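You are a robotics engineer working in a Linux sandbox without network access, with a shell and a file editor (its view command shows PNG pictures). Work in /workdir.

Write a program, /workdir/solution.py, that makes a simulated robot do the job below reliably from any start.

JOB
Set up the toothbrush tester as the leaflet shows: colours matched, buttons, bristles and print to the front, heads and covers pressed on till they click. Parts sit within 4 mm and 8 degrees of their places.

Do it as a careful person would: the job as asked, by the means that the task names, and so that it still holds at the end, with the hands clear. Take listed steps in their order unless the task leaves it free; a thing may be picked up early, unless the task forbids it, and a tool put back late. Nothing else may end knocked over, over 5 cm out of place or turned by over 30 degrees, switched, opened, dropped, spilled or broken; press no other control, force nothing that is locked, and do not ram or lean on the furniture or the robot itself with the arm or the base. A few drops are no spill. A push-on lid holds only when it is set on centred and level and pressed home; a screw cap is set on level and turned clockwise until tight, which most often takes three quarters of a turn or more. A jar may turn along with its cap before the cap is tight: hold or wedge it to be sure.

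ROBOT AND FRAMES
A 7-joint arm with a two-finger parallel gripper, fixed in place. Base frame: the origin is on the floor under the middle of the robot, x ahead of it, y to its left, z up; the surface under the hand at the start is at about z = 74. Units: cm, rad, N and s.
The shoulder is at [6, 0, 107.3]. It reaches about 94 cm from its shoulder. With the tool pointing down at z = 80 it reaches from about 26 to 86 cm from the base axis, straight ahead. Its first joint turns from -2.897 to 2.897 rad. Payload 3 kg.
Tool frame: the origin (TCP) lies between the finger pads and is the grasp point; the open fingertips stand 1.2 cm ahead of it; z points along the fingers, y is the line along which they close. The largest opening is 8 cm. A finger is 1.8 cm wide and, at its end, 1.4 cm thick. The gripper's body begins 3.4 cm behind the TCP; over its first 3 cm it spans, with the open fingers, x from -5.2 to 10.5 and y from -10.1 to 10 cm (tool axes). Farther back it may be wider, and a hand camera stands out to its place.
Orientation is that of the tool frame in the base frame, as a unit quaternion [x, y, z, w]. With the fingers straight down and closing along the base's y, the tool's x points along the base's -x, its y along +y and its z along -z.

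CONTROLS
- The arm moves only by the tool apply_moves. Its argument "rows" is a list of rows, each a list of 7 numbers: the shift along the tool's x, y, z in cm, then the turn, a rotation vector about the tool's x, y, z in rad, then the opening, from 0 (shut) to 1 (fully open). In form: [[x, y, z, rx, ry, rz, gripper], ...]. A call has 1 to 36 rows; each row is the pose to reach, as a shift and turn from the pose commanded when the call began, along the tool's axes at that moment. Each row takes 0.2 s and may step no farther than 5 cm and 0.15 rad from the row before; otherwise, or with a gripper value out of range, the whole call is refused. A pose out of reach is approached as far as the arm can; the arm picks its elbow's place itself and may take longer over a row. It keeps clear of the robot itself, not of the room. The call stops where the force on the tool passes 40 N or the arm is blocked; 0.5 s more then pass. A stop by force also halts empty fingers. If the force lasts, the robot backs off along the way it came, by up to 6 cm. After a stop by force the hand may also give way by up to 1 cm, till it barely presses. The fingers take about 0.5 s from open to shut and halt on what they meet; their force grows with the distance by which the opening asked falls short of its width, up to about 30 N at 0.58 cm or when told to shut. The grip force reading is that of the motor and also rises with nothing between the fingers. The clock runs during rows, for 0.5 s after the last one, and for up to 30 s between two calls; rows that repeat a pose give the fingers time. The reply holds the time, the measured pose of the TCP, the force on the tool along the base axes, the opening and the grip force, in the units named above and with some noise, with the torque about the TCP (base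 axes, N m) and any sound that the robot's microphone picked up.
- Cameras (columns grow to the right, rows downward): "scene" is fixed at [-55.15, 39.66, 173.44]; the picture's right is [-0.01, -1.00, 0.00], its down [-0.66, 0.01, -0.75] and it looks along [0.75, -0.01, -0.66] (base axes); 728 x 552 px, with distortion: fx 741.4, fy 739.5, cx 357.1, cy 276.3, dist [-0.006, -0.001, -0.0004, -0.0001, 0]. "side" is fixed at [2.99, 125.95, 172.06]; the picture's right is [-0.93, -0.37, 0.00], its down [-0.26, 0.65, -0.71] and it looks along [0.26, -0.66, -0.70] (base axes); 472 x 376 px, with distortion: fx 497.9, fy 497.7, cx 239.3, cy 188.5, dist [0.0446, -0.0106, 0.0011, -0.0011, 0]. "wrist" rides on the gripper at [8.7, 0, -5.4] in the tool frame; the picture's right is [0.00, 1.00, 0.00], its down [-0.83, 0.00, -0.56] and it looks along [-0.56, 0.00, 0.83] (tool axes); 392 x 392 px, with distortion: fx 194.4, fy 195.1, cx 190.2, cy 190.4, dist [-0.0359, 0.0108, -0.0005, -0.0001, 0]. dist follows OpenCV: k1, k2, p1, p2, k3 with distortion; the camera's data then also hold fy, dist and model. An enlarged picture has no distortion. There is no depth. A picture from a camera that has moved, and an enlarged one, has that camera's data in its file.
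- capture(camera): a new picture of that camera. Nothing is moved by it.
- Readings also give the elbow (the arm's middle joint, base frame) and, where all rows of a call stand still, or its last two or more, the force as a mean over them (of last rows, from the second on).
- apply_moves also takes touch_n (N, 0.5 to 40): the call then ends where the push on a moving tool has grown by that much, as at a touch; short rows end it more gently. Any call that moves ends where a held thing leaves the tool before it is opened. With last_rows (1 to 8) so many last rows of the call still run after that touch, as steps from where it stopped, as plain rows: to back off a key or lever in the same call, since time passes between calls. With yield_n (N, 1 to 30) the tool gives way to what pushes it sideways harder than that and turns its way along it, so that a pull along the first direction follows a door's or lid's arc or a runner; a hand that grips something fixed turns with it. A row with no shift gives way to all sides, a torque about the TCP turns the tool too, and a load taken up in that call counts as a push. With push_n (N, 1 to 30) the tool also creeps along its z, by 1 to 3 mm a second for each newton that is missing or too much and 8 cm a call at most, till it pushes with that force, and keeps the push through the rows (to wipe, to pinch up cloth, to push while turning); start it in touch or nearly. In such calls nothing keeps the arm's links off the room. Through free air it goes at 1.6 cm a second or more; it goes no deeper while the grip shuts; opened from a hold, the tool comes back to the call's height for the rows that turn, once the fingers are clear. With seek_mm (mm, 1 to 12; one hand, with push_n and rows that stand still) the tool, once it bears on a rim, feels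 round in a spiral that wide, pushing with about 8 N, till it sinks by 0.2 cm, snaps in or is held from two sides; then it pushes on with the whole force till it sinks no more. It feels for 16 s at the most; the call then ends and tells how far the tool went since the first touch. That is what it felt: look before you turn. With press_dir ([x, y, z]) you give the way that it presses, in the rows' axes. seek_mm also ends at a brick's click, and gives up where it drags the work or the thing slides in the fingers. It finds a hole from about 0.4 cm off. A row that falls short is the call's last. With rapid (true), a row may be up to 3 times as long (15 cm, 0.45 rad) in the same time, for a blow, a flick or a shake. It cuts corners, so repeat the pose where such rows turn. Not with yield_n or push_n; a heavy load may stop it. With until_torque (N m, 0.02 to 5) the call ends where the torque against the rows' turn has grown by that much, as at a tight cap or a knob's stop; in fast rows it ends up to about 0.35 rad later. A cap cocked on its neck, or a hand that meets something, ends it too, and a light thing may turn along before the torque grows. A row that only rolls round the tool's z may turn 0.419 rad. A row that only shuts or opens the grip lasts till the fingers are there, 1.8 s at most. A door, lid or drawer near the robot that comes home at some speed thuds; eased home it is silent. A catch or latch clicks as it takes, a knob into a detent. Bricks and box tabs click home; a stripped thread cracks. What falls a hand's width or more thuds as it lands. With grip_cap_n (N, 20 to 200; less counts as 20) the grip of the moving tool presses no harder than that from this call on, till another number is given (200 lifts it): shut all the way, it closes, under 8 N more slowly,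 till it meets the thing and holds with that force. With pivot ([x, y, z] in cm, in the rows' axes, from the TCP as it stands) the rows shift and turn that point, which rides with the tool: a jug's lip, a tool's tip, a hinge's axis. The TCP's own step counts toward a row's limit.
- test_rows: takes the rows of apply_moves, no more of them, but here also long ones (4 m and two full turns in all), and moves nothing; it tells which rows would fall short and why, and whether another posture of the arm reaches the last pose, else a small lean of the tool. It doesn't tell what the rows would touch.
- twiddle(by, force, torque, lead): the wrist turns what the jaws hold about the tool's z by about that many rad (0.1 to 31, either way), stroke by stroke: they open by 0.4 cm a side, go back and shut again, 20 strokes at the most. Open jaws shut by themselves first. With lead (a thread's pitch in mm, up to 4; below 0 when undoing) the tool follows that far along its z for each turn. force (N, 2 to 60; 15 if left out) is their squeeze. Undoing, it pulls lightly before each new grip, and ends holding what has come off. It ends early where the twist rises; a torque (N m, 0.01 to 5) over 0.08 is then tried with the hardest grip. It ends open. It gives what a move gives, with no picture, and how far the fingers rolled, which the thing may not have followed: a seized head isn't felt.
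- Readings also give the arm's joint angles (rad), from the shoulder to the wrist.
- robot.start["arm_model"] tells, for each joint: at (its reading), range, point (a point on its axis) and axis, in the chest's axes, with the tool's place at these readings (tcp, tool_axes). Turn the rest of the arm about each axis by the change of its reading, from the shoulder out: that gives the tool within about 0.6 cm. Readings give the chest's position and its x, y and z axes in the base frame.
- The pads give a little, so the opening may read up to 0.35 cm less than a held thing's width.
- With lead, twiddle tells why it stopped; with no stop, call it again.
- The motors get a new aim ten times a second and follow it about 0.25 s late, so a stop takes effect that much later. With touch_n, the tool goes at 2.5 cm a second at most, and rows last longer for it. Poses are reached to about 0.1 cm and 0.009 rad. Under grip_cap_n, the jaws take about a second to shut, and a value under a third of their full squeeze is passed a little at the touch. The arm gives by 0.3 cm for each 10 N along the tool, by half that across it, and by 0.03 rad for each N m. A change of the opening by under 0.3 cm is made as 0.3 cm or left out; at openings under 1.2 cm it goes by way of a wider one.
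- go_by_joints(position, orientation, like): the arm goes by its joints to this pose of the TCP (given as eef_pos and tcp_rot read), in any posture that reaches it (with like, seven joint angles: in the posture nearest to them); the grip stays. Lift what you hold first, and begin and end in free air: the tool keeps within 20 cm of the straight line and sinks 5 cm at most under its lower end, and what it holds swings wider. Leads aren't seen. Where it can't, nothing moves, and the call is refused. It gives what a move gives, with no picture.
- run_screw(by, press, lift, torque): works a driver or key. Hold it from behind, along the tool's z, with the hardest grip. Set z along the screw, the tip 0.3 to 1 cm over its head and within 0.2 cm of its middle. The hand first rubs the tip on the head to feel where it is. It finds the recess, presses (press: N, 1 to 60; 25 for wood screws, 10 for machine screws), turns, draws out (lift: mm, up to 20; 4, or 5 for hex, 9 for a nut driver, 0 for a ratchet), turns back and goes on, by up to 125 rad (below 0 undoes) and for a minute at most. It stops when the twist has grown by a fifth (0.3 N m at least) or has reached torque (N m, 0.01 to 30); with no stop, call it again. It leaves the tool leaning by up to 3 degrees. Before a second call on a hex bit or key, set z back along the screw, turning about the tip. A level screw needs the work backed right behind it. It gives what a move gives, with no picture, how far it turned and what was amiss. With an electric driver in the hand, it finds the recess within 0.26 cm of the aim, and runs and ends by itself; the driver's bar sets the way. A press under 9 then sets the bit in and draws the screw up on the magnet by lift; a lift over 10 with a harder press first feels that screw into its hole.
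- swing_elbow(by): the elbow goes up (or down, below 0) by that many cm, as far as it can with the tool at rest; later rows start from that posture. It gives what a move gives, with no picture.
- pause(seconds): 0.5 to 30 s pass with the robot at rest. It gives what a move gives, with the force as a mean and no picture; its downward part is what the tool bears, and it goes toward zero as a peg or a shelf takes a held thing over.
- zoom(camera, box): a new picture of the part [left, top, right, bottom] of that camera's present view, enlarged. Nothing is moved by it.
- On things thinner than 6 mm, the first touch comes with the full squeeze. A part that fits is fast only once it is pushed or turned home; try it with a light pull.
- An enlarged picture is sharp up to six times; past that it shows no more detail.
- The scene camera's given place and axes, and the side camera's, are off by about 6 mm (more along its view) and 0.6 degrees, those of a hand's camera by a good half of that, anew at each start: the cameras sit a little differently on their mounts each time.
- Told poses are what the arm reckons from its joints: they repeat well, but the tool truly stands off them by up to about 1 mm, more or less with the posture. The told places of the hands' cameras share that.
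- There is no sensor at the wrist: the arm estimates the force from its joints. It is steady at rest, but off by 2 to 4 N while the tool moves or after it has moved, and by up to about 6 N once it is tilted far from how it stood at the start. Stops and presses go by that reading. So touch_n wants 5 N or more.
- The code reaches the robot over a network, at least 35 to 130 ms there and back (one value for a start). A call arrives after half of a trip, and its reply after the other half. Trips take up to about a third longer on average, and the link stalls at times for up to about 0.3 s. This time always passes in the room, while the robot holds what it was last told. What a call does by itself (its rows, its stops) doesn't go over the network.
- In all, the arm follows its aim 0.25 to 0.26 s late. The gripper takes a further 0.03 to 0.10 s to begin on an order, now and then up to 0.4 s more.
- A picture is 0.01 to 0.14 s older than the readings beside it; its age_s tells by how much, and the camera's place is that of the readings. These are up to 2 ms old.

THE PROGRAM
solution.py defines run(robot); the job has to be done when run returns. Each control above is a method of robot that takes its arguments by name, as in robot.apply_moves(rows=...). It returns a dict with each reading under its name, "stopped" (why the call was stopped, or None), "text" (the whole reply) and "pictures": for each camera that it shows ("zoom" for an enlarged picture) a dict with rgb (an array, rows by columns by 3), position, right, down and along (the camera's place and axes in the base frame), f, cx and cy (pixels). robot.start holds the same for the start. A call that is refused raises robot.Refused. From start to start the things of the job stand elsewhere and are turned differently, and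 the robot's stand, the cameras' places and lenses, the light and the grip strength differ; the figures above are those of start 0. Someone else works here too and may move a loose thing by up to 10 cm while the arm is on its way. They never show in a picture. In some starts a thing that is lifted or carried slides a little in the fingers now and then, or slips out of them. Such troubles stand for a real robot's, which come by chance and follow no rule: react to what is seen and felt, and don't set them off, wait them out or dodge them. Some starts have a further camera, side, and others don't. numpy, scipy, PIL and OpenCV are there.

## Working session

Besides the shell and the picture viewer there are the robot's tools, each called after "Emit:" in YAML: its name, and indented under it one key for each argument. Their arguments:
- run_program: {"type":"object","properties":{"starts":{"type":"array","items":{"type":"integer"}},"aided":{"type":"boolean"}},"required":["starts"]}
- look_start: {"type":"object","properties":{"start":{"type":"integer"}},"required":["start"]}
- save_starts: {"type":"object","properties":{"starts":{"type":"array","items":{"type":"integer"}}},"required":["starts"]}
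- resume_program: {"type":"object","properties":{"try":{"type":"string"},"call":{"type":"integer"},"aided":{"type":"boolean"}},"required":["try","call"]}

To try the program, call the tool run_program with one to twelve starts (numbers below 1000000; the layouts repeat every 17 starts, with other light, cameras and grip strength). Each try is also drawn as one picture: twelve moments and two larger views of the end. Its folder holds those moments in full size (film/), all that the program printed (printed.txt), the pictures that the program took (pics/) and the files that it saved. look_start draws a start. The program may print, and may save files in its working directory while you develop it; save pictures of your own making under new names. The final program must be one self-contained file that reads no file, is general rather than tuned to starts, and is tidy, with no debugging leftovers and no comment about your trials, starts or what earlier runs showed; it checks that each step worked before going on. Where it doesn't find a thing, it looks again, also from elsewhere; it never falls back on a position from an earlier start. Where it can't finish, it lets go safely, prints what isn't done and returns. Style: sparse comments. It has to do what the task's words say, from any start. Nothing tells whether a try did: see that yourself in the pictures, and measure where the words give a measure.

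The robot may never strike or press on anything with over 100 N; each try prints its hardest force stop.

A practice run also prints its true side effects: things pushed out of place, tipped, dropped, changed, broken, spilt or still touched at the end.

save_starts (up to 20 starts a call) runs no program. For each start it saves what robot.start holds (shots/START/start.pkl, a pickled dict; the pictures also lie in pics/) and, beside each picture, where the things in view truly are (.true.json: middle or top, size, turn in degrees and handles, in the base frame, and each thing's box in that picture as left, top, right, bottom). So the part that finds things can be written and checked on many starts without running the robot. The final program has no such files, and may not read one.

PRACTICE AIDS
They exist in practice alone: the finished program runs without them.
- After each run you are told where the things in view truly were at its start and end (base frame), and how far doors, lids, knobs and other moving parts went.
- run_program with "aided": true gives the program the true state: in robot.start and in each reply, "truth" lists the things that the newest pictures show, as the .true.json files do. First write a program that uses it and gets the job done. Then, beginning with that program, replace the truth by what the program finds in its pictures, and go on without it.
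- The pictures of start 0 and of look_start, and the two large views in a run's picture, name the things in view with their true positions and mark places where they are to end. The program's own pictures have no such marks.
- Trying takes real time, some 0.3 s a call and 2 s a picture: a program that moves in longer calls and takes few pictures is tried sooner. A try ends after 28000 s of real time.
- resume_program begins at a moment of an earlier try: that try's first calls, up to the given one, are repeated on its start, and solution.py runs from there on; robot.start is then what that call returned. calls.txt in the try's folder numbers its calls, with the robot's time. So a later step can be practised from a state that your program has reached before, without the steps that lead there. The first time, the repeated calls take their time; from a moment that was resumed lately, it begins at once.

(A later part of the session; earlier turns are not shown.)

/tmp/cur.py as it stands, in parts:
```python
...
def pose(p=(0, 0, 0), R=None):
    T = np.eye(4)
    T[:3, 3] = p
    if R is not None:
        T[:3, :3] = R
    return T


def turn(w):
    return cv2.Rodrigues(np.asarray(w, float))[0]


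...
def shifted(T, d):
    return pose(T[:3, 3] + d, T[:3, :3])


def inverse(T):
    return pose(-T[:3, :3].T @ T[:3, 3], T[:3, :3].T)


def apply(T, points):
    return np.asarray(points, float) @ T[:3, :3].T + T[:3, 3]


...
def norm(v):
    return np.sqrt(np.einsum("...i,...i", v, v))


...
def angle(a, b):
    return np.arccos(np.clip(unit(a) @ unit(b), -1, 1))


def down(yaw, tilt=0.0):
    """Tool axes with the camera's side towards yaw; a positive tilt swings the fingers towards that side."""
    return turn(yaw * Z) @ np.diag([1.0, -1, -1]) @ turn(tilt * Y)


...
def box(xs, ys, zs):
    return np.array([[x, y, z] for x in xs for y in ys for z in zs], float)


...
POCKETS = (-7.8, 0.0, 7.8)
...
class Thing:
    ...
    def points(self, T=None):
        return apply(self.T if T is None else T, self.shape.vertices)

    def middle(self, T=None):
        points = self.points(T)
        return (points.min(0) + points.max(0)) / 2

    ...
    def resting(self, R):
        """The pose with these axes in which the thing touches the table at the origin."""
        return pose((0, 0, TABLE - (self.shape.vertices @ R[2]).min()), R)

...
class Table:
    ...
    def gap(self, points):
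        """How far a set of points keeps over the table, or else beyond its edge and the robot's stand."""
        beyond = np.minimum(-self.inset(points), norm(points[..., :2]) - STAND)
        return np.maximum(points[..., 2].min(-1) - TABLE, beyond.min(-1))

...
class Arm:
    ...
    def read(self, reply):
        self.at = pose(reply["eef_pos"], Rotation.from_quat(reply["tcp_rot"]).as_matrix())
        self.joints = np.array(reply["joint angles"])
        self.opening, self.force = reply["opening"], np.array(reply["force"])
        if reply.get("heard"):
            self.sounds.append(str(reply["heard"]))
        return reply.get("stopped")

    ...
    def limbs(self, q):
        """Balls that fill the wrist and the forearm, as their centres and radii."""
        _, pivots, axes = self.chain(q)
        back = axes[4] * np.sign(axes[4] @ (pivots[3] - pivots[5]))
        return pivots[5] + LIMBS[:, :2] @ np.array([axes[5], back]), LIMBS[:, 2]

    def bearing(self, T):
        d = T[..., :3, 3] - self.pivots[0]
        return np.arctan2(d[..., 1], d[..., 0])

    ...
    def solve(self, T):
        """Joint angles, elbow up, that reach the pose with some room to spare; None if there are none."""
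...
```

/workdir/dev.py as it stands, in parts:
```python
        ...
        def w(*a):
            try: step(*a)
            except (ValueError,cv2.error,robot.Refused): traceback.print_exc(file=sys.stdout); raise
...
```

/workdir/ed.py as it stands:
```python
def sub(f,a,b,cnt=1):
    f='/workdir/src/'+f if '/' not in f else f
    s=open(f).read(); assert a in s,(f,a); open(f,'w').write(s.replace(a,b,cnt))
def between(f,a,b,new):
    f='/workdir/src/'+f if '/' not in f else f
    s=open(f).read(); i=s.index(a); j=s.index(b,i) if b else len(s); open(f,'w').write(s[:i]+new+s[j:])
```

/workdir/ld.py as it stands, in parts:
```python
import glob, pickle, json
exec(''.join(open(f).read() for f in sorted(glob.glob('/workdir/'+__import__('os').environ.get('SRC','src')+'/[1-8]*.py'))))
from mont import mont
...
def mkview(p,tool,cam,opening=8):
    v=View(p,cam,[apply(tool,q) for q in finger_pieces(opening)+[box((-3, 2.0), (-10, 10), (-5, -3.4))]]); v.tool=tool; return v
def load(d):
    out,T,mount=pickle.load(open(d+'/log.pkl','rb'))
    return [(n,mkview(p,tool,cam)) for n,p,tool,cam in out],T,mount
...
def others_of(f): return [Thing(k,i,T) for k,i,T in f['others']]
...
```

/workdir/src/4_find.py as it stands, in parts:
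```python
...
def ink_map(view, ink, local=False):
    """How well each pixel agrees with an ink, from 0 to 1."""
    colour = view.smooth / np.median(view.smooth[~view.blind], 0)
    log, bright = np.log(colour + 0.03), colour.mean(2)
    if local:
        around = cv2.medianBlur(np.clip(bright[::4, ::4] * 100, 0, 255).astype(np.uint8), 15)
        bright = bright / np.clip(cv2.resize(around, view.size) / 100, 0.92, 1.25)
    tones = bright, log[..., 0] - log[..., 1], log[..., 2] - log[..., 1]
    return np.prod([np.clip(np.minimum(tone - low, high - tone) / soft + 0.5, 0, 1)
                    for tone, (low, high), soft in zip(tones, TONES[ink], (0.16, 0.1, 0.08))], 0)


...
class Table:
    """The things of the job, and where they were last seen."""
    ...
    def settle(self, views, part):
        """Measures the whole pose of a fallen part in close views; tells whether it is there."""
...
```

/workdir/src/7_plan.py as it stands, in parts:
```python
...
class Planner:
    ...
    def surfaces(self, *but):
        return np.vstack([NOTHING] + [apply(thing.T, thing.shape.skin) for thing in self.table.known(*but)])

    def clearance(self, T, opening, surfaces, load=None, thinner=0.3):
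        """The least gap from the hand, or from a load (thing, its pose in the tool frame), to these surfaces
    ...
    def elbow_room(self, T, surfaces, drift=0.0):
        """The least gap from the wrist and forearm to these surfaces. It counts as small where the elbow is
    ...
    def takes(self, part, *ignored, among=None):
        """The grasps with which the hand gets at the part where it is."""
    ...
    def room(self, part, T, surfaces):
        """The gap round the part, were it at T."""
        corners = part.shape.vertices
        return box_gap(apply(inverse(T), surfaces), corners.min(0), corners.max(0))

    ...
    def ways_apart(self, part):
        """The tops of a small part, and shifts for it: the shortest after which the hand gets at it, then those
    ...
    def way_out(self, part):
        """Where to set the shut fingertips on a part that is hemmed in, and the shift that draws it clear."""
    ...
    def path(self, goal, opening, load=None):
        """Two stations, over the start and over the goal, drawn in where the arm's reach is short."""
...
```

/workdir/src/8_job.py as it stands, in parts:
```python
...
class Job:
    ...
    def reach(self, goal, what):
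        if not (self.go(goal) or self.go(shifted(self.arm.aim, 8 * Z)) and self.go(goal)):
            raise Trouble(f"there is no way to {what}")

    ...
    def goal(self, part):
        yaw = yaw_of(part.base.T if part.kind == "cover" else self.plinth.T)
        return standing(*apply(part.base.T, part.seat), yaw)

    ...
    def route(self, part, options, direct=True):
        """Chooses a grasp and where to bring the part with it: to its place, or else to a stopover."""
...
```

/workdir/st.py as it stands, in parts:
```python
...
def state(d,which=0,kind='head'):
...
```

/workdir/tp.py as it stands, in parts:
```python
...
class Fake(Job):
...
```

```bash
cd /workdir && cat > /tmp/e3.py <<'E'
import sys; sys.path.insert(0,'/workdir')
from ed import *
sub('4_find.py','''        around = cv2.medianBlur(np.clip(bright[::4, ::4] * 100, 0, 255).astype(np.uint8), 15)''','''        step = round(view.f / 47)
        around = cv2.medianBlur(np.clip(bright[::step, ::step] * 100, 0, 255).astype(np.uint8), 15)''')
E
python /tmp/e3.py; cat > rx.py <<'E'
# replay the logged examinations of a kind: python rx.py kind glob
import sys,time; sys.path.insert(0,'/workdir')
from ld import *
kind=sys.argv[1]
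for d in sorted(glob.glob(sys.argv[2])):
    if not os.path.exists(d+'/log.pkl') or not os.path.exists(d+'/out.txt'): continue
    txt=open(d+'/out.txt').read()
    if f'{kind} slipped' not in txt and f'{kind} is not where' not in txt: continue
    try: Vr,F,mount=pickle.load(open(d+'/log.pkl','rb'))
    except Exception: continue
    ex=[f for f in F if tuple(f['slack'])==(1,1,0.2,0.02,0.02,0.1) and f['kind']==kind][:int(os.environ.get('MAX',4))]
    for f in ex:
        t=Table(); O=others_of(f)
        p=[x for x in t.parts if (x.kind,x.ink)==(f['kind'],f['ink'])][-1]
        for th in [t.plinth,t.leaflet,*t.holders.values(),*t.parts]:
            c=[o for o in O if (o.kind,o.ink)==(th.kind,th.ink) and th is not p]; th.T=c[0].T if c else None
            if c: O.remove(c[0])
        p.T=f['T0']; views=[mkview(Vr[k],Vr[k]['tool'],Vr[k]['tool']@mount,Vr[k]['opening']) for k in f['views']]
        tr=[x for k in f['views'] for a,i,x in Vr[k]['truth'] if (a,i)==(p.kind,p.ink)]
        m0=p.middle(); t0=time.time(); ok=t.settle(views,p); m=apply(p.T,(p.shape.vertices.min(0)+p.shape.vertices.max(0))/2)
        x=min(tr,key=lambda x:norm(x['centre']-m0)) if tr else None
        there=x is not None and norm(x['centre']-m0)<4
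        good=ok==there and (not ok or norm(x['centre']-m)<.35 and abs(np.degrees(angle(p.T[:3,2],Z))-x['tilt'])<8)
        print('ok ' if good else 'BAD',d[5:],f['views'][0],ok,'d0 %.1f d %.2f tilt %.0f/%s'%(norm(x['centre']-m0),norm(x['centre']-m),np.degrees(angle(p.T[:3,2],Z)),x['tilt']) if x else 'no truth','%.0fs'%(time.time()-t0),flush=True)
    ink_map.cache_clear()
E
export OMP_NUM_THREADS=1 OPENBLAS_NUM_THREADS=1; (timeout 560 python rx.py cradle 'runs/0[23]*' > /tmp/n.txt 2>&1 & SRC=src_old12 timeout 560 python rx.py cradle 'runs/0[23]*' > /tmp/o.txt 2>&1; wait); paste /tmp/o.txt /tmp/n.txt | expand -t 66
```

```text
BAD 022_start170 25 True d0 5.3 d 0.15 tilt 1/0 6s                ok  022_start170 25 False d0 5.3 d 5.32 tilt 0/0 6s
ok  022_start170 47 True d0 0.2 d 0.08 tilt 0/0 3s                ok  022_start170 47 True d0 0.2 d 0.08 tilt 0/0 3s
ok  022_start180 31 True d0 0.3 d 0.13 tilt 0/0 3s                ok  022_start180 31 True d0 0.3 d 0.13 tilt 0/0 3s
ok  022_start180 37 True d0 0.2 d 0.16 tilt 0/0 3s                ok  022_start180 37 True d0 0.2 d 0.16 tilt 0/0 3s
ok  022_start184 20 False d0 9.5 d 9.45 tilt 0/0 0s               ok  022_start184 20 False d0 9.5 d 9.45 tilt 0/0 0s
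ok  023_start210 20 False d0 8.8 d 8.81 tilt 0/0 0s               ok  023_start210 20 False d0 8.8 d 8.81 tilt 0/0 0s
ok  023_start215 20 False d0 5.9 d 5.90 tilt 0/0 0s               BAD 023_start215 20 True d0 5.9 d 0.04 tilt 1/0 6s
ok  024_start221 34 True d0 0.5 d 0.03 tilt 0/0 3s                ok  024_start221 34 True d0 0.5 d 0.03 tilt 0/0 3s
BAD 024_start222 19 False d0 0.9 d 0.67 tilt 155/0 2s             ok  024_start222 19 True d0 0.9 d 0.05 tilt 0/0 3s
BAD 024_start222 27 False d0 1.0 d 0.99 tilt 0/0 2s               ok  024_start222 27 True d0 1.0 d 0.04 tilt 0/0 3s
ok  024_start223 20 True d0 0.6 d 0.06 tilt 0/0 3s                ok  024_start223 20 True d0 0.6 d 0.06 tilt 0/0 3s
BAD 024_start223 44 True d0 2.3 d 0.44 tilt 21/11 0s              BAD 024_start223 44 True d0 2.3 d 0.44 tilt 21/11 0s
ok  024_start223 48 True d0 0.3 d 0.08 tilt 11/11 4s              ok  024_start223 48 True d0 0.3 d 0.08 tilt 11/11 4s
ok  024_start223 54 True d0 1.2 d 0.06 tilt 90/90 3s              ok  024_start223 54 True d0 1.2 d 0.06 tilt 90/90 3s
ok  024_start224 19 True d0 0.2 d 0.02 tilt 0/0 0s                ok  024_start224 19 True d0 0.2 d 0.02 tilt 0/0 0s
ok  024_start225 21 True d0 0.2 d 0.05 tilt 0/0 0s                ok  024_start225 21 True d0 0.2 d 0.05 tilt 0/0 0s
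BAD 024_start226 33 False d0 0.9 d 1.02 tilt 90/0 0s              ok  024_start226 33 True d0 0.9 d 0.09 tilt 0/0 3s
ok  024_start226 41 True d0 0.1 d 0.10 tilt 0/0 2s                ok  024_start226 41 True d0 0.1 d 0.10 tilt 0/0 3s
ok  024_start226 47 True d0 1.2 d 0.16 tilt 90/90 3s              ok  024_start226 47 True d0 1.2 d 0.16 tilt 90/90 3s
ok  024_start226 53 True d0 0.4 d 0.17 tilt 0/0 3s                ok  024_start226 53 True d0 0.4 d 0.17 tilt 0/0 3s
ok  024_start227 33 True d0 0.0 d 0.04 tilt 0/0 3s                ok  024_start227 33 True d0 0.0 d 0.04 tilt 0/0 3s
ok  024_start228 27 True d0 0.2 d 0.04 tilt 0/0 3s                ok  024_start228 27 True d0 0.2 d 0.04 tilt 0/0 3s
ok  024_start228 36 True d0 0.2 d 0.04 tilt 0/0 3s                ok  024_start228 36 True d0 0.2 d 0.04 tilt 0/0 3s
ok  025_start247 19 True d0 0.1 d 0.03 tilt 0/0 3s                ok  025_start247 19 True d0 0.1 d 0.03 tilt 0/0 4s
ok  027_start253 27 True d0 0.7 d 0.10 tilt 0/0 6s                ok  027_start253 27 True d0 0.7 d 0.10 tilt 0/0 3s
ok  027_start254 15 False d0 9.0 d 9.00 tilt 0/0 0s               ok  027_start254 15 False d0 9.0 d 9.00 tilt 0/0 0s
ok  027_start257 25 True d0 0.6 d 0.03 tilt 0/0 3s                ok  027_start257 25 True d0 0.6 d 0.03 tilt 0/0 4s
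ok  030_start302 18 True d0 0.3 d 0.09 tilt 0/0 2s                ok  030_start302 18 True d0 0.3 d 0.09 tilt 0/0 3s
ok  030_start304 20 False d0 8.5 d 8.54 tilt 0/0 0s               ok  030_start304 20 False d0 8.5 d 8.54 tilt 0/0 0s
ok  030_start307 19 True d0 0.2 d 0.03 tilt 0/0 2s                ok  030_start307 19 True d0 0.2 d 0.03 tilt 0/0 3s
ok  034_start325 20 True d0 0.5 d 0.10 tilt 2/0 4s                ok  034_start325 20 True d0 0.5 d 0.10 tilt 2/0 4s
ok  034_start334 20 False d0 9.0 d 8.98 tilt 0/0 0s               ok  034_start334 20 False d0 9.0 d 8.98 tilt 0/0 0s
ok  035_start340 15 False d0 9.0 d 8.99 tilt 0/0 0s               ok  035_start340 15 False d0 9.0 d 8.99 tilt 0/0 0s
ok  035_start345 29 False d0 7.6 d 7.61 tilt 0/0 0s               ok  035_start345 29 False d0 7.6 d 7.61 tilt 0/0 0s
ok  036_start346 13 False d0 8.1 d 8.05 tilt 0/0 0s               ok  036_start346 13 False d0 8.1 d 8.05 tilt 0/0 0s
ok  036_start348 13 False d0 8.7 d 8.69 tilt 0/0 0s               ok  036_start348 13 False d0 8.7 d 8.69 tilt 0/0 0s
ok  036_start348 21 True d0 0.5 d 0.09 tilt 0/0 4s                ok  036_start348 21 True d0 0.5 d 0.09 tilt 0/0 2s
ok  036_start348 29 True d0 0.1 d 0.08 tilt 1/0 2s                ok  036_start348 29 True d0 0.1 d 0.08 tilt 1/0 2s
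ok  036_start348 34 True d0 0.1 d 0.05 tilt 0/0 4s                ok  036_start348 34 True d0 0.1 d 0.05 tilt 0/0 3s
ok  036_start349 26 True d0 1.1 d 0.09 tilt 154/153 3s            ok  036_start349 26 True d0 1.1 d 0.09 tilt 154/153 3s
ok  036_start349 32 True d0 0.5 d 0.01 tilt 90/90 4s              ok  036_start349 32 True d0 0.5 d 0.01 tilt 90/90 3s
ok  036_start349 38 True d0 0.1 d 0.03 tilt 90/90 1s              ok  036_start349 38 True d0 0.1 d 0.03 tilt 90/90 3s
ok  036_start349 44 True d0 0.4 d 0.07 tilt 0/0 3s                ok  036_start349 44 True d0 0.4 d 0.07 tilt 0/0 3s
ok  036_start350 34 True d0 0.3 d 0.09 tilt 0/0 2s                ok  036_start350 34 True d0 0.3 d 0.09 tilt 0/0 3s
ok  037_start341 25 True d0 0.2 d 0.05 tilt 0/0 3s                ok  037_start341 25 True d0 0.2 d 0.05 tilt 0/0 3s
ok  037_start347 15 False d0 7.0 d 7.01 tilt 0/0 0s               ok  037_start347 15 False d0 7.0 d 7.01 tilt 0/0 3s
ok  037_start347 23 True d0 0.1 d 0.08 tilt 0/0 4s                ok  037_start347 23 True d0 0.1 d 0.08 tilt 0/0 3s
ok  037_start347 26 True d0 0.9 d 0.07 tilt 0/0 3s                ok  037_start347 26 True d0 0.9 d 0.07 tilt 0/0 3s
ok  037_start349 20 False d0 8.7 d 8.65 tilt 0/0 0s               ok  037_start349 20 False d0 8.7 d 8.65 tilt 0/0 0s
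ok  037_start349 35 True d0 0.6 d 0.08 tilt 0/0 3s                ok  037_start349 35 True d0 0.6 d 0.08 tilt 0/0 3s
ok  037_start351 32 True d0 0.9 d 0.05 tilt 0/0 5s                ok  037_start351 32 True d0 0.9 d 0.05 tilt 0/0 3s
ok  038_start349 32 True d0 0.5 d 0.08 tilt 0/0 3s                ok  038_start349 32 True d0 0.5 d 0.08 tilt 0/0 3s
ok  038_start352 13 False d0 8.4 d 8.41 tilt 0/0 0s               ok  038_start352 13 False d0 8.4 d 8.41 tilt 0/0 0s
ok  038_start353 13 False d0 7.0 d 6.96 tilt 0/0 4s               ok  038_start353 13 False d0 7.0 d 6.96 tilt 0/0 6s
ok  038_start353 77 True d0 0.8 d 0.09 tilt 0/0 3s                ok  038_start353 77 True d0 0.8 d 0.09 tilt 0/0 3s
ok  038_start354 31 False d0 6.9 d 6.88 tilt 0/0 0s               ok  038_start354 31 False d0 6.9 d 6.88 tilt 0/0 0s
BAD 038_start354 45 False d0 0.4 d 0.53 tilt 90/0 3s              ok  038_start354 45 True d0 0.4 d 0.08 tilt 0/0 3s
BAD 038_start354 53 True d0 2.4 d 0.47 tilt 111/0 1s              ok  038_start354 53 True d0 2.4 d 0.08 tilt 0/0 3s
BAD 038_start354 56 False d0 0.7 d 0.70 tilt 111/0 3s             ok  038_start354 56 True d0 0.7 d 0.10 tilt 0/0 3s
```

```bash
cd /workdir; cat > /tmp/r3.py <<'E'
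import sys; sys.path.insert(0,'/workdir')
from st import *
j,p,V=state('runs/038_start349',0); P=j.planner; iv=inverse(j.plinth.T); S=P.surfaces(p)
print('mid',apply(iv,p.middle()),'axis',iv[:3,:3]@p.T[:3,2],'takes',len(P.takes(p)))
tops,ways=P.ways_apart(p); print('tops',apply(iv,tops),'ways',[(iv[:3,:3]@w).round(1) for w in ways])
for top in tops:
  for tilt in (0,-.15,.15,-.4,.4,-.65,.65):
    best=[]
    for aside in np.arange(-11,13)*np.pi/12:
        R=down(j.arm.bearing(p.T)+np.pi+aside,tilt); e=box((-0.9,0.9),(0,),(1.2,))@R.T; e=e[e[:,2]<e[:,2].min()+.3]
        T=pose(top-e.mean(0),R); best.append((round(P.clearance(T,0,S,thinner=.3),2),round(P.elbow_room(T,S),1),round(aside,1)))
    print(tilt,np.array(sorted(best)[::-1][:3]).tolist())
print(P.way_out(p))
E
python /tmp/r3.py; SRC=src_old12 python /tmp/r3.py | tail -5
```

```text
mid [ -7.467 -10.034   3.466] axis [-0.001  0.004  1.   ] takes 4
tops [[ -7.446 -10.103   6.89 ]] ways [array([-2.8,  1.2, -0. ]), array([-3.,  0., -0.]), array([-2.8, -1.1, -0. ]), array([-2.1, -2.1, -0. ]), array([-0. , -4.5, -0. ]), array([ 1.7, -4.2, -0. ]), array([-1.7, -4.1, -0. ])]
0 [[2.42, 3.5, 0.0], [2.25, 3.5, -0.3], [2.01, 3.5, -0.5]]
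-0.15 [[3.19, 0.8, 0.0], [3.02, 1.1, -0.3], [2.85, 2.0, -0.8]]
0.15 [[1.14, 6.0, 0.0], [0.97, 5.7, -0.3], [0.63, 1.9, 2.4]]
-0.4 [[3.89, -4.0, 0.0], [3.72, -1.0, -0.3], [3.38, -1.0, -0.8]]
0.4 [[1.72, 1.9, 2.4], [1.44, 2.7, 2.1], [0.63, 0.7, 2.6]]
-0.65 [[4.67, -1.0, 0.0], [4.67, -1.0, -0.8], [4.67, -2.8, -0.5]]
0.65 [[3.12, 3.6, 2.1], [2.72, 0.9, 2.4], [1.68, -1.0, 3.1]]
(array([[ -0.765,   0.644,   0.   ,  34.469],
       [  0.644,   0.765,   0.   , -23.966],
       [  0.   ,   0.   ,  -1.   ,  82.081],
       [  0.   ,   0.   ,   0.   ,   1.   ]]), array([2.772, 1.148, 0.   ]))
0.65 [[3.12, 4.3, 2.1], [2.72, 0.9, 2.4], [1.68, -1.0, 3.1]]
(array([[ -0.566,   0.82 ,   0.086,  34.367],
       [  0.811,   0.572,  -0.123, -23.819],
       [ -0.149,   0.   ,  -0.989,  82.067],
       [  0.   ,   0.   ,   0.   ,   1.   ]]), array([3., 0., 0.]))
```

```bash
cd /workdir && sed -i "s/349',0)/349',1)/" /tmp/r3.py; python /tmp/r3.py; SRC=src_old12 python /tmp/r3.py | tail -5
```

```text
mid [-6.816 -7.614  0.739] axis [ 0.973 -0.228 -0.019] takes 0
tops [[-4.103 -8.379  1.209]
 [-9.345 -6.774  1.435]] ways [array([-2.8, -1.1, -0. ]), array([-4.6, -1.9, -0. ]), array([-8.,  0., -0.]), array([-7.4, -3. , -0. ]), array([-0. , -4.5, -0. ]), array([ 1.7, -4.2, -0. ]), array([-1.7, -4.1, -0. ])]
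0 [[0.07, 1.9, -0.3], [-0.09, 1.9, 0.3], [-0.18, 1.9, 0.0]]
-0.15 [[1.34, -0.7, 0.0], [1.34, -0.8, -0.3], [0.75, -0.3, -0.5]]
0.15 [[-0.37, -0.8, 2.9], [-0.82, 4.2, -0.5], [-1.1, 2.6, -1.6]]
-0.4 [[0.99, -1.0, 0.0], [0.98, -1.0, -0.3], [0.85, -1.0, -0.5]]
0.4 [[-0.37, -1.0, 2.9], [-0.93, -1.0, 3.1], [-1.16, -4.1, 2.6]]
-0.65 [[-1.01, 1.3, 0.8], [-1.01, 0.9, -1.0], [-1.01, -1.0, 0.0]]
0.65 [[0.63, -2.5, 2.4], [0.63, -6.1, 2.6], [0.51, -5.6, -2.9]]
0 [[-0.81, 2.3, -0.5], [-0.84, 2.3, -0.3], [-1.13, 2.3, -0.8]]
-0.15 [[0.04, 1.1, -0.5], [0.01, -1.0, -0.3], [-0.24, 1.8, -1.0]]
0.15 [[-0.24, 1.8, 2.1], [-0.79, -1.0, -2.9], [-0.89, 2.2, 1.8]]
-0.4 [[-0.23, -1.0, 0.0], [-0.28, -1.0, -1.0], [-0.3, -1.0, -0.3]]
0.4 [[-0.28, 2.4, 2.1], [-0.4, 3.1, 1.8], [-0.63, 4.0, 1.6]]
-0.65 [[-0.78, 5.5, -1.6], [-0.78, 4.3, -1.3], [-0.78, 2.9, -1.0]]
0.65 [[-0.21, -7.3, -2.9], [-0.24, 2.9, 2.1], [-0.3, 4.3, 1.8]]
None
0.65 [[-0.21, -7.3, -2.9], [-0.24, 2.9, 2.1], [-0.3, 6.0, 1.8]]
(array([[ -0.792,   0.599,   0.12 ,  33.197],
       [  0.592,   0.801,  -0.09 , -27.446],
       [ -0.149,   0.   ,  -0.989,  76.387],
       [  0.   ,   0.   ,   0.   ,   1.   ]]), array([1.148, 2.772, 0.   ]))
```

```bash
cd /workdir && cat > tq.py <<'E'
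# quick map for covers fallen before the plinth: python tq.py seed count
from tp import *
rng=np.random.default_rng(int(sys.argv[1])); J={}
for it in range(int(sys.argv[2])):
    n=it%17; j=Fake(n); t=j.table; k=9+int(rng.integers(3))
    for p in t.parts[:k]: p.T=j.goal(p); p.done=True
    p=t.parts[k]; S=j.planner.surfaces(p); P=t.plinth.T
    while True:
        c=np.array([POCKETS[k%3]+rng.normal(0,2.5),-7-rng.uniform(0,1)**1.5*10,0]); tip=([1.57*X]*4+[0*X,np.pi*X])[rng.integers(6)]
        T=p.resting(turn(rng.uniform(0,7)*Z)@turn(tip)); T=shifted(T,(apply(P,c)-p.middle(T))*(1,1,0))
        if j.planner.room(p,T,S)>0.02 and apply(inverse(P),p.points(T))[:,1].max()<-6: break
    p.T=T; p.fallen=True; t0=time.time(); tk=j.planner.takes(p); r=j.route(p,tk) if tk else None; w=None if r else j.planner.way_out(p)
    tool=r[0].tool(p.T) if r else w[0] if w else None; q=None if tool is None else j.arm.solve(tool)
    print(it,n,'r%.0f'%norm(p.middle()[:2]),c[:2].round(1),tip.round(1)[0],'TAKE' if r else 'DRAG' if w else 'BAD',None if q is None else q[4:6].round(2),'%.0fs'%(time.time()-t0),flush=True)
E
export OMP_NUM_THREADS=1 OPENBLAS_NUM_THREADS=1; (timeout 570 python tq.py 1 102 > /tmp/n.txt 2>&1 & SRC=src_old12 timeout 570 python tq.py 1 102 > /tmp/o.txt 2>&1; wait); wc -l /tmp/o.txt /tmp/n.txt; grep -c BAD /tmp/o.txt /tmp/n.txt; paste /tmp/o.txt /tmp/n.txt | expand -t 60 | grep "BAD\|DRAG\| -0\.[0-9]*\]"
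```

```text
 102 /tmp/o.txt
 102 /tmp/n.txt
 204 total
/tmp/o.txt:1
/tmp/n.txt:7
0 0 r49 [ 2.1 -7.5] 1.6 DRAG [ 0.01 -0.04] 3s               0 0 r49 [ 2.1 -7.5] 1.6 BAD None 10s
3 3 r43 [ 7.4 -8.7] 1.6 DRAG [-0.    0.11] 5s               3 3 r43 [ 7.4 -8.7] 1.6 DRAG [1.73 0.59] 11s
4 4 r49 [ 7.1 -7.9] 1.6 DRAG [ 0.   -0.04] 4s               4 4 r49 [ 7.1 -7.9] 1.6 DRAG [0.  0.2] 8s
6 6 r51 [  3.1 -11. ] 3.1 TAKE [-1.58  0.12] 3s             6 6 r51 [  3.1 -11. ] 3.1 DRAG [0.   0.26] 12s
7 7 r54 [ 8.3 -7.4] 1.6 DRAG [-0.05  0.06] 5s               7 7 r54 [ 8.3 -7.4] 1.6 DRAG [0.54 0.13] 6s
9 9 r40 [  4.7 -11.6] 0.0 TAKE [0.   0.04] 0s               9 9 r40 [  4.7 -11.6] 0.0 DRAG [0.   0.08] 3s
12 12 r51 [ 9.6 -7.8] 1.6 DRAG [0.8  0.08] 3s               12 12 r51 [ 9.6 -7.8] 1.6 DRAG [0.73 0.19] 4s
15 15 r59 [ 8.3 -8. ] 0.0 TAKE [0.75 0.04] 0s               15 15 r59 [ 8.3 -8. ] 0.0 DRAG [-0.01  0.15] 1s
16 16 r59 [-4.1 -7.6] 1.6 DRAG [0.   0.15] 2s               16 16 r59 [-4.1 -7.6] 1.6 DRAG [0.   0.15] 2s
19 2 r41 [  9.7 -13.7] 3.1 DRAG [-0.    0.06] 16s           19 2 r41 [  9.7 -13.7] 3.1 DRAG [-0.    0.06] 10s
23 6 r52 [-0.3 -9.3] 1.6 DRAG [-0.03  0.05] 3s              23 6 r52 [-0.3 -9.3] 1.6 DRAG [0.   0.29] 3s
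25 8 r51 [  3. -11.] 3.1 TAKE [ 0.43 -0.25] 3s              25 8 r51 [  3. -11.] 3.1 DRAG [-0.67  0.1 ] 11s
26 9 r43 [-3.4 -8.3] 1.6 DRAG [ 0.03 -0.14] 2s              26 9 r43 [-3.4 -8.3] 1.6 BAD None 16s
30 13 r61 [ 6.4 -7.4] 1.6 DRAG [-0.    0.17] 3s             30 13 r61 [ 6.4 -7.4] 1.6 DRAG [-0.    0.17] 3s
31 14 r43 [-9.9 -8.8] 3.1 TAKE [ 0.16 -0.42] 3s             31 14 r43 [-9.9 -8.8] 3.1 DRAG [-0.    0.12] 12s
34 0 r49 [-2.7 -8. ] 1.6 DRAG [-0.21 -0.02] 2s              34 0 r49 [-2.7 -8. ] 1.6 DRAG [0.   0.21] 6s
37 3 r45 [-2.6 -7.4] 3.1 DRAG [-1.1   0.06] 5s              37 3 r45 [-2.6 -7.4] 3.1 BAD None 12s
38 4 r48 [ 6.8 -8.1] 1.6 DRAG [-0.81  0.03] 3s              38 4 r48 [ 6.8 -8.1] 1.6 DRAG [0.  0.2] 7s
40 6 r52 [ 6.2 -9.5] 0.0 TAKE [1.28 0.11] 0s                40 6 r52 [ 6.2 -9.5] 0.0 DRAG [0.   0.27] 2s
42 8 r52 [-0.2 -9.4] 0.0 DRAG [-0.    0.29] 1s              42 8 r52 [-0.2 -9.4] 0.0 DRAG [-0.    0.29] 1s
44 10 r56 [-6.2 -8. ] 1.6 DRAG [-0.24  0.15] 3s             44 10 r56 [-6.2 -8. ] 1.6 DRAG [-0.24  0.15] 3s
47 13 r59 [-6.8 -7.5] 1.6 DRAG [0.01 0.14] 3s               47 13 r59 [-6.8 -7.5] 1.6 DRAG [0.01 0.14] 3s
49 15 r55 [ -2.7 -11.7] 3.1 TAKE [-1.35  0.11] 4s           49 15 r55 [ -2.7 -11.7] 3.1 DRAG [-0.    0.33] 11s
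50 16 r60 [-0.1 -7.2] 0.0 DRAG [-0.01  0.16] 3s             50 16 r60 [-0.1 -7.2] 0.0 DRAG [-0.01  0.16] 4s
53 2 r44 [-0.5 -7.6] 1.6 DRAG [ 0.06 -0.13] 3s              53 2 r44 [-0.5 -7.6] 1.6 BAD None 14s
54 3 r43 [ 9.7 -8.5] 1.6 TAKE [-0.17 -0.43] 6s              54 3 r43 [ 9.7 -8.5] 1.6 TAKE [-0.01  0.08] 4s
58 7 r55 [-5.9 -7.3] 1.6 DRAG [-0.04  0.11] 5s              58 7 r55 [-5.9 -7.3] 1.6 DRAG [-0.04  0.11] 5s
60 9 r40 [  6.3 -11.7] 0.0 TAKE [0.   0.04] 0s              60 9 r40 [  6.3 -11.7] 0.0 DRAG [1.63 0.33] 3s
61 10 r57 [-7.  -7.6] 1.6 DRAG [-0.24  0.15] 4s             61 10 r57 [-7.  -7.6] 1.6 DRAG [-0.24  0.15] 4s
62 11 r50 [-9.7 -8. ] 1.6 DRAG [-0.6   0.05] 5s             62 11 r50 [-9.7 -8. ] 1.6 DRAG [-0.71  0.1 ] 5s
63 12 r48 [-7.6 -8.8] 1.6 DRAG [-0.77  0.02] 3s             63 12 r48 [-7.6 -8.8] 1.6 DRAG [-0.84  0.12] 3s
64 13 r60 [ 1.5 -7.3] 0.0 DRAG [0.19 0.18] 3s               64 13 r60 [ 1.5 -7.3] 0.0 DRAG [0.   0.16] 4s
65 14 r46 [ 4.4 -7.5] 0.0 BAD None 7s                       65 14 r46 [ 4.4 -7.5] 0.0 BAD None 7s
66 15 r59 [-6.1 -7.4] 1.6 DRAG [-0.02  0.16] 3s             66 15 r59 [-6.1 -7.4] 1.6 DRAG [-0.02  0.16] 3s
69 1 r54 [ 5.5 -7.7] 0.0 DRAG [-0.02  0.06] 1s              69 1 r54 [ 5.5 -7.7] 0.0 BAD None 7s
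71 3 r40 [  5.8 -11.2] 1.6 TAKE [ 0.56 -0.18] 9s            71 3 r40 [  5.8 -11.2] 1.6 DRAG [0.16 0.3 ] 13s
73 5 r57 [ 6.  -9.4] 3.1 TAKE [-0.11 -0.13] 4s              73 5 r57 [ 6.  -9.4] 3.1 DRAG [-0.    0.13] 10s
75 7 r54 [-0.9 -7.5] 0.0 DRAG [-0.34  0.1 ] 1s              75 7 r54 [-0.9 -7.5] 0.0 DRAG [-0.5   0.14] 4s
77 9 r38 [ -5.5 -13.4] 3.1 DRAG [0.   0.04] 23s             77 9 r38 [ -5.5 -13.4] 3.1 DRAG [-0.    0.28] 15s
78 10 r58 [-11.1  -7.7] 1.6 DRAG [-0.32  0.23] 3s           78 10 r58 [-11.1  -7.7] 1.6 DRAG [-0.32  0.23] 3s
80 12 r49 [ 1.5 -8. ] 1.6 DRAG [ 0.   -0.04] 5s             80 12 r49 [ 1.5 -8. ] 1.6 DRAG [0.  0.2] 8s
82 14 r42 [-5.6 -9.3] 1.6 TAKE [ 0.22 -0.43] 5s             82 14 r42 [-5.6 -9.3] 1.6 DRAG [-0.    0.12] 6s
86 1 r54 [ 3.  -7.9] 1.6 TAKE [-0.41  0.07] 4s              86 1 r54 [ 3.  -7.9] 1.6 DRAG [-0.03  0.07] 5s
87 2 r45 [ 1.9 -7.4] 1.6 DRAG [ 0.02 -0.13] 6s              87 2 r45 [ 1.9 -7.4] 1.6 BAD None 13s
88 3 r43 [11.1 -9.1] 1.6 TAKE [-0.26 -0.19] 12s             88 3 r43 [11.1 -9.1] 1.6 TAKE [-0.    0.07] 5s
89 4 r49 [10.3 -7.9] 1.6 DRAG [0.86 0.07] 3s                89 4 r49 [10.3 -7.9] 1.6 DRAG [1.34 0.66] 4s
90 5 r58 [ 3.8 -8.3] 1.6 DRAG [-0.01  0.14] 3s              90 5 r58 [ 3.8 -8.3] 1.6 DRAG [-0.01  0.14] 3s
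91 6 r54 [-8.3 -9.4] 0.0 TAKE [-0.21 -0.5 ] 0s              91 6 r54 [-8.3 -9.4] 0.0 DRAG [0.   0.33] 2s
94 9 r39 [  8.4 -13. ] 0.0 TAKE [0.   0.03] 0s              94 9 r39 [  8.4 -13. ] 0.0 DRAG [1.03 0.16] 3s
99 14 r44 [-1.8 -8.7] 1.6 DRAG [ 0.04 -0.11] 2s             99 14 r44 [-1.8 -8.7] 1.6 DRAG [-0.    0.14] 10s
```

```bash
cd /workdir && cat > /tmp/r4.py <<'E'
import sys; sys.path.insert(0,'/workdir')
from tp import *
j=Fake(9); a=j.arm
# every logged stay near the straight wrist: real against model
for f in sorted(glob.glob('runs/0[23]*/q.pkl')):
    q=pickle.load(open(f,'rb')); rows=[]; 
    for m in q+[(0,[0,0,0,0,0,1,0],0,0)]:
        if m[1][5]<0.09 or abs(m[1][4])>2.2: rows.append(m); continue
        if rows and len(rows)<25:
            M=[a.solve(pose(r[2],Rotation.from_quat(r[3]).as_matrix())) for r in rows]; M=np.array([x for x in M if x is not None]); R=np.array([r[1] for r in rows])
            if len(M): print(f[5:-6],rows[0][0],len(rows),'real q4 %.2f q5 %.2f q3 %.2f'%(abs(R[:,4]).max(),R[:,5].min(),R[:,3].max()),'| model lat %.3f q5 %.2f q3 %.2f'%(abs(M[:,5]*np.sin(M[:,4])).max(),M[:,5].min(),M[:,3].max()))
        rows=[]
E
python /tmp/r4.py
```

```text
022_start175 308 4 real q4 0.01 q5 -0.10 q3 2.52 | model lat 0.001 q5 -0.10 q3 2.52
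022_start175 342 5 real q4 0.10 q5 -0.53 q3 2.61 | model lat 0.015 q5 -0.40 q3 2.61
023_start201 592 8 real q4 2.06 q5 -0.06 q3 2.74 | model lat 0.106 q5 -0.30 q3 2.68
023_start205 303 3 real q4 0.35 q5 -0.04 q3 2.62 | model lat 0.030 q5 0.03 q3 2.59
023_start207 402 2 real q4 0.03 q5 0.04 q3 2.77 | model lat 0.006 q5 0.04 q3 2.77
023_start213 262 2 real q4 0.07 q5 0.07 q3 2.71 | model lat 0.002 q5 0.07 q3 2.71
023_start213 301 5 real q4 0.49 q5 -0.27 q3 2.95 | model lat 0.014 q5 -0.26 q3 2.94
023_start215 328 5 real q4 1.04 q5 -0.30 q3 2.59 | model lat 0.124 q5 -0.26 q3 2.61
023_start215 353 7 real q4 0.48 q5 -0.41 q3 2.75 | model lat 0.112 q5 -0.40 q3 2.76
023_start215 434 5 real q4 2.03 q5 -0.00 q3 2.60 | model lat 0.135 q5 -0.32 q3 2.68
023_start215 459 8 real q4 1.14 q5 -0.42 q3 2.56 | model lat 0.086 q5 -0.41 q3 2.56
023_start215 649 5 real q4 0.81 q5 -0.24 q3 2.58 | model lat 0.032 q5 0.03 q3 2.52
023_start215 807 7 real q4 0.49 q5 -0.21 q3 2.58 | model lat 0.060 q5 -0.21 q3 2.57
025_start247 385 2 real q4 1.00 q5 0.03 q3 2.34 | model lat 0.148 q5 0.15 q3 2.30
027_start252 448 2 real q4 0.26 q5 0.05 q3 2.73 | model lat 0.001 q5 0.05 q3 2.74
027_start252 464 2 real q4 0.05 q5 0.05 q3 2.73 | model lat 0.000 q5 0.05 q3 2.74
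027_start252 480 2 real q4 0.05 q5 0.05 q3 2.74 | model lat 0.000 q5 0.05 q3 2.74
027_start252 496 2 real q4 0.06 q5 0.05 q3 2.74 | model lat 0.003 q5 0.05 q3 2.74
027_start252 512 2 real q4 0.02 q5 0.05 q3 2.74 | model lat 0.000 q5 0.05 q3 2.74
027_start252 560 2 real q4 0.00 q5 0.05 q3 2.73 | model lat 0.000 q5 0.05 q3 2.73
029_start252 416 1 real q4 0.05 q5 -0.03 q3 2.84 | model lat 0.003 q5 -0.03 q3 2.84
029_start252 451 7 real q4 0.74 q5 -0.01 q3 2.82 | model lat 0.004 q5 -0.02 q3 2.84
029_start252 497 2 real q4 0.02 q5 0.03 q3 2.77 | model lat 0.001 q5 0.03 q3 2.77
031_start315 286 2 real q4 0.23 q5 0.08 q3 2.70 | model lat 0.002 q5 0.08 q3 2.70
034_start323 570 7 real q4 0.50 q5 -0.30 q3 2.93 | model lat 0.255 q5 -0.30 q3 2.83
034_start324 308 1 real q4 0.22 q5 0.01 q3 2.50 | model lat 0.030 q5 0.05 q3 2.46
034_start324 568 5 real q4 0.24 q5 -0.21 q3 2.57 | model lat 0.072 q5 -0.21 q3 2.52
034_start324 686 5 real q4 0.07 q5 -0.20 q3 2.57 | model lat 0.012 q5 -0.20 q3 2.57
034_start331 726 5 real q4 0.21 q5 -0.17 q3 2.54 | model lat 0.080 q5 -0.16 q3 2.47
035_start340 608 1 real q4 0.13 q5 0.08 q3 2.74 | model lat 0.007 q5 0.08 q3 2.74
035_start340 644 2 real q4 1.87 q5 0.01 q3 2.62 | model lat 0.093 q5 -0.25 q3 2.86
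035_start344 358 2 real q4 1.15 q5 -0.07 q3 2.66 | model lat 0.072 q5 0.07 q3 2.61
036_start341 306 5 real q4 0.09 q5 -0.11 q3 2.41 | model lat 0.035 q5 -0.11 q3 2.40
036_start347 304 4 real q4 0.18 q5 -0.08 q3 2.67 | model lat 0.013 q5 0.05 q3 2.66
036_start347 319 2 real q4 0.37 q5 -0.05 q3 2.59 | model lat 0.046 q5 0.04 q3 2.50
036_start347 332 3 real q4 0.12 q5 -0.06 q3 2.62 | model lat 0.026 q5 0.06 q3 2.49
036_start347 346 4 real q4 0.04 q5 -0.06 q3 2.64 | model lat 0.003 q5 -0.06 q3 2.64
036_start347 389 1 real q4 0.45 q5 -0.01 q3 2.59 | model lat 0.073 q5 0.09 q3 2.51
036_start348 478 6 real q4 1.35 q5 -0.46 q3 2.74 | model lat 0.085 q5 -0.35 q3 2.77
036_start348 547 5 real q4 0.40 q5 -0.11 q3 2.44 | model lat 0.032 q5 0.01 q3 2.41
036_start349 114 9 real q4 1.04 q5 -0.48 q3 2.87 | model lat 0.056 q5 -0.47 q3 2.87
036_start349 277 5 real q4 1.19 q5 -0.39 q3 2.91 | model lat 0.044 q5 -0.26 q3 2.91
036_start349 445 3 real q4 0.04 q5 0.04 q3 2.82 | model lat 0.001 q5 0.04 q3 2.82
036_start349 462 3 real q4 0.05 q5 0.04 q3 2.82 | model lat 0.001 q5 0.04 q3 2.83
036_start349 479 3 real q4 0.16 q5 0.04 q3 2.82 | model lat 0.001 q5 0.04 q3 2.82
036_start349 496 3 real q4 0.16 q5 0.01 q3 2.84 | model lat 0.004 q5 0.02 q3 2.83
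036_start349 513 3 real q4 0.04 q5 -0.05 q3 2.92 | model lat 0.001 q5 -0.05 q3 2.92
036_start349 558 3 real q4 0.08 q5 -0.01 q3 2.90 | model lat 0.000 q5 -0.01 q3 2.90
036_start349 576 3 real q4 0.10 q5 -0.06 q3 2.96 | model lat 0.001 q5 -0.06 q3 2.96
036_start349 598 1 real q4 1.72 q5 0.08 q3 2.81 | model lat 0.124 q5 0.13 q3 2.82
036_start349 906 2 real q4 0.07 q5 0.07 q3 2.70 | model lat 0.013 q5 0.07 q3 2.70
036_start351 348 5 real q4 0.60 q5 -0.13 q3 2.46 | model lat 0.052 q5 0.04 q3 2.42
037_start340 296 3 real q4 0.67 q5 -0.03 q3 2.62 | model lat 0.075 q5 0.07 q3 2.55
037_start340 308 12 real q4 0.21 q5 -0.38 q3 2.83 | model lat 0.079 q5 -0.38 q3 2.81
037_start340 390 1 real q4 1.52 q5 0.09 q3 2.53 | model lat 0.210 q5 0.21 q3 2.53
037_start340 486 2 real q4 0.47 q5 0.05 q3 2.53 | model lat 0.091 q5 0.12 q3 2.49
037_start340 490 3 real q4 0.69 q5 0.03 q3 2.91 | model lat 0.081 q5 0.10 q3 2.85
037_start340 496 4 real q4 1.00 q5 0.00 q3 2.62 | model lat 0.086 q5 0.09 q3 2.60
037_start341 644 5 real q4 0.05 q5 -0.15 q3 2.49 | model lat 0.027 q5 -0.15 q3 2.48
037_start341 714 5 real q4 0.24 q5 -0.09 q3 2.39 | model lat 0.024 q5 -0.00 q3 2.37
037_start347 377 5 real q4 0.59 q5 -0.06 q3 2.37 | model lat 0.078 q5 0.07 q3 2.34
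037_start347 517 5 real q4 0.17 q5 -0.31 q3 2.73 | model lat 0.035 q5 -0.31 q3 2.73
037_start347 647 3 real q4 0.09 q5 0.05 q3 2.52 | model lat 0.036 q5 0.07 q3 2.49
037_start347 662 3 real q4 0.08 q5 0.03 q3 2.55 | model lat 0.037 q5 0.06 q3 2.51
037_start347 676 5 real q4 0.19 q5 -0.36 q3 2.65 | model lat 0.047 q5 -0.36 q3 2.64
037_start347 693 3 real q4 0.01 q5 0.02 q3 2.50 | model lat 0.018 q5 0.04 q3 2.49
037_start349 439 3 real q4 0.81 q5 -0.10 q3 2.72 | model lat 0.077 q5 0.05 q3 2.62
037_start349 454 5 real q4 0.19 q5 -0.39 q3 2.84 | model lat 0.006 q5 -0.40 q3 2.84
037_start349 574 6 real q4 0.05 q5 -0.30 q3 2.73 | model lat 0.009 q5 -0.30 q3 2.73
037_start349 616 3 real q4 1.80 q5 -0.01 q3 2.84 | model lat 0.121 q5 -0.23 q3 2.84
037_start349 622 2 real q4 1.66 q5 0.04 q3 2.75 | model lat 0.009 q5 0.00 q3 2.76
037_start349 654 3 real q4 1.72 q5 0.01 q3 2.81 | model lat 0.045 q5 0.03 q3 2.81
037_start349 698 5 real q4 0.13 q5 -0.16 q3 2.50 | model lat 0.057 q5 -0.16 q3 2.46
037_start349 827 5 real q4 0.45 q5 -0.07 q3 2.39 | model lat 0.062 q5 0.05 q3 2.36
037_start349 888 2 real q4 0.04 q5 0.07 q3 2.71 | model lat 0.002 q5 0.07 q3 2.71
037_start351 256 2 real q4 0.84 q5 0.06 q3 2.62 | model lat 0.114 q5 0.13 q3 2.59
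038_start352 377 1 real q4 0.60 q5 0.05 q3 2.62 | model lat 0.106 q5 0.13 q3 2.57
```

```bash
cd /workdir && cat > /tmp/e4.py <<'E'
import sys; sys.path.insert(0,'/workdir')
from ed import *
between('7_plan.py','    def elbow_room','    def reachable','''    def elbow_room(self, T, surfaces, drift=0.0):
        """The least gap from the wrist and forearm to these surfaces. It counts as small where the elbow
        or the wrist is stretched, and as negative beyond the arm's reach."""
        joints = self.arm.solve(T)
        if joints is None:
            return -1.0
        centres, radii = self.arm.limbs(joints)
        gaps = np.minimum(self.table.gap(centres[:, None]), cdist(centres, surfaces).min(1)) - radii - drift
        # A nearly straight wrist flips over unless the fingers stay in the arm's plane.
        _, shoulder, _, elbow, twist, bend, _ = joints
        wrist = max(0.8 + (11 - 4 * abs(twist)) * bend, 1.6 * (abs(bend * np.sin(twist)) < 0.035))
        return min(*gaps, 10 + 9 * shoulder, 8 * elbow - 2.9, wrist, 20 - 10 * abs(twist))

''')
E
python /tmp/e4.py; export OMP_NUM_THREADS=1 OPENBLAS_NUM_THREADS=1; (timeout 570 python tq.py 1 102 > /tmp/n.txt 2>&1 & (cat tk.py | head -30); wait); grep -c BAD /tmp/n.txt;  grep "BAD\| -0\.[0-9]*\]" /tmp/n.txt; grep -c DRAG /tmp/o.txt /tmp/n.txt
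```

```text
# flat-card map: python tk.py seed count [indices]
from tp import *
rng=np.random.default_rng(int(sys.argv[1])); only=[int(x) for x in sys.argv[3:]]
for it in range(int(sys.argv[2])):
    n=int(rng.integers(17)); j=Fake(n); t=j.table
    for p in t.parts[:12]: p.T=j.goal(p); p.done=True
    p=t.parts[12]; S=j.planner.surfaces(p); P=t.plinth.T
    t.find_edge=lambda: setattr(t,'edge',P@pose(-23.6*Y))
    while True:
        c=np.array([rng.uniform(-48,48),rng.uniform(-19,22),0]); s=rng.choice([-1,1]); yaw=rng.uniform(0,6.28)
        T=P@standing(*c[:2],.15,yaw)@pose(R=turn(s*np.pi/2*X))@pose(-7*Z)
        if j.planner.room(p,T,S)>0.1: break
    if only and it not in only: continue
    p.T=T; p.fallen=True; j.arm.at=pose((55*np.cos(j.arm.bearing(P)),55*np.sin(j.arm.bearing(P)),114),down(j.arm.bearing(P)+np.pi)); j.arm.aim=j.arm.at.copy()
    def slide(c,j=j):
        j.want=0; Job.slide(j,c); j.log.append('SLID%s'%apply(inverse(P),c.middle())[:2].round())
    j.slide=slide
    t0=time.time(); o=io.StringIO()
    with contextlib.redirect_stdout(sys.stdout if only else o):
        while not p.done and p.tries<3:
            if not j.attempt(j.advance,p): j.attempt(j.survey)
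    print(it,'OK ' if p.done else 'BAD',n,c[:2].round(),s,f'{np.degrees(yaw):.0f} r{norm(apply(P,c)[:2]):.0f}',f'{time.time()-t0:.0f}s',*j.log[:8],'|',o.getvalue().strip().replace('\n','; ')[:70],flush=True)
1
0 0 r49 [ 2.1 -7.5] 1.6 DRAG [ 0.01 -0.04] 5s
4 4 r49 [ 7.1 -7.9] 1.6 DRAG [ 0.01 -0.04] 5s
12 12 r51 [ 9.6 -7.8] 1.6 DRAG [-0.01 -0.42] 4s
26 9 r43 [-3.4 -8.3] 1.6 DRAG [ 0.03 -0.14] 4s
31 14 r43 [-9.9 -8.8] 3.1 DRAG [ 0.   -0.13] 10s
34 0 r49 [-2.7 -8. ] 1.6 DRAG [-0.24 -0.02] 3s
37 3 r45 [-2.6 -7.4] 3.1 DRAG [ 0.02 -0.09] 8s
38 4 r48 [ 6.8 -8.1] 1.6 DRAG [-0.   -0.04] 4s
53 2 r44 [-0.5 -7.6] 1.6 DRAG [ 0.06 -0.13] 3s
54 3 r43 [ 9.7 -8.5] 1.6 TAKE [-0.21 -0.16] 5s
65 14 r46 [ 4.4 -7.5] 0.0 BAD None 7s
73 5 r57 [ 6.  -9.4] 3.1 TAKE [-0.11 -0.13] 3s
80 12 r49 [ 1.5 -8. ] 1.6 DRAG [ 0.   -0.04] 5s
87 2 r45 [ 1.9 -7.4] 1.6 DRAG [ 0.01 -0.13] 8s
89 4 r49 [10.3 -7.9] 1.6 DRAG [ 0.1  -0.04] 4s
99 14 r44 [-1.8 -8.7] 1.6 DRAG [ 0.04 -0.11] 5s
/tmp/o.txt:33
/tmp/n.txt:40
```

```bash
cd /workdir; export OMP_NUM_THREADS=1 OPENBLAS_NUM_THREADS=1; (timeout 400 python tk.py 3 24 > /tmp/n.txt 2>&1 & SRC=src_old12 timeout 400 python tk.py 3 24 > /tmp/o.txt 2>&1; wait); wc -l /tmp/o.txt /tmp/n.txt; grep -c BAD /tmp/o.txt /tmp/n.txt; grep BAD /tmp/o.txt /tmp/n.txt | cut -c1-200
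```

```text
  24 /tmp/o.txt
  24 /tmp/n.txt
  48 total
/tmp/o.txt:6
/tmp/n.txt:6
/tmp/o.txt:2 BAD 16 [-38.  16.] 1 173 r89 4s SURVEY SURVEY SURVEY | there is no way to slide the card to the table's edge; there is no way
/tmp/o.txt:4 BAD 10 [-46.   3.] -1 267 r85 6s SURVEY FEWVIEWS SURVEY FEWVIEWS SURVEY FEWVIEWS | there is no way to slide the card to the table's edge; there is no way
/tmp/o.txt:6 BAD 2 [  4. -19.] 1 23 r34 5s SURVEY SURVEY SURVEY | there is no way to the card; there is no way to the card; there is no 
/tmp/o.txt:9 BAD 8 [-37.  18.] -1 97 r90 4s SURVEY SURVEY SURVEY | there is no way to slide the card to the table's edge; there is no way
/tmp/o.txt:14 BAD 16 [-44.  19.] -1 120 r94 1s SURVEY SURVEY SURVEY | the camera does not get at the card; the camera does not get at the ca
/tmp/o.txt:21 BAD 13 [39. 20.] -1 137 r99 1s SURVEY SURVEY SURVEY | the camera does not get at the card; the camera does not get at the ca
/tmp/n.txt:2 BAD 16 [-38.  16.] 1 173 r89 4s SURVEY SURVEY SURVEY | there is no way to slide the card to the table's edge; there is no way
/tmp/n.txt:4 BAD 10 [-46.   3.] -1 267 r85 5s SURVEY FEWVIEWS SURVEY FEWVIEWS SURVEY FEWVIEWS | there is no way to slide the card to the table's edge; there is no way
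/tmp/n.txt:6 BAD 2 [  4. -19.] 1 23 r34 5s SURVEY SURVEY SURVEY | there is no way to the card; there is no way to the card; there is no 
/tmp/n.txt:9 BAD 8 [-37.  18.] -1 97 r90 4s SURVEY SURVEY SURVEY | there is no way to slide the card to the table's edge; there is no way
/tmp/n.txt:14 BAD 16 [-44.  19.] -1 120 r94 1s SURVEY SURVEY SURVEY | the camera does not get at the card; the camera does not get at the ca
/tmp/n.txt:21 BAD 13 [39. 20.] -1 137 r99 1s SURVEY SURVEY SURVEY | the camera does not get at the card; the camera does not get at the ca
```

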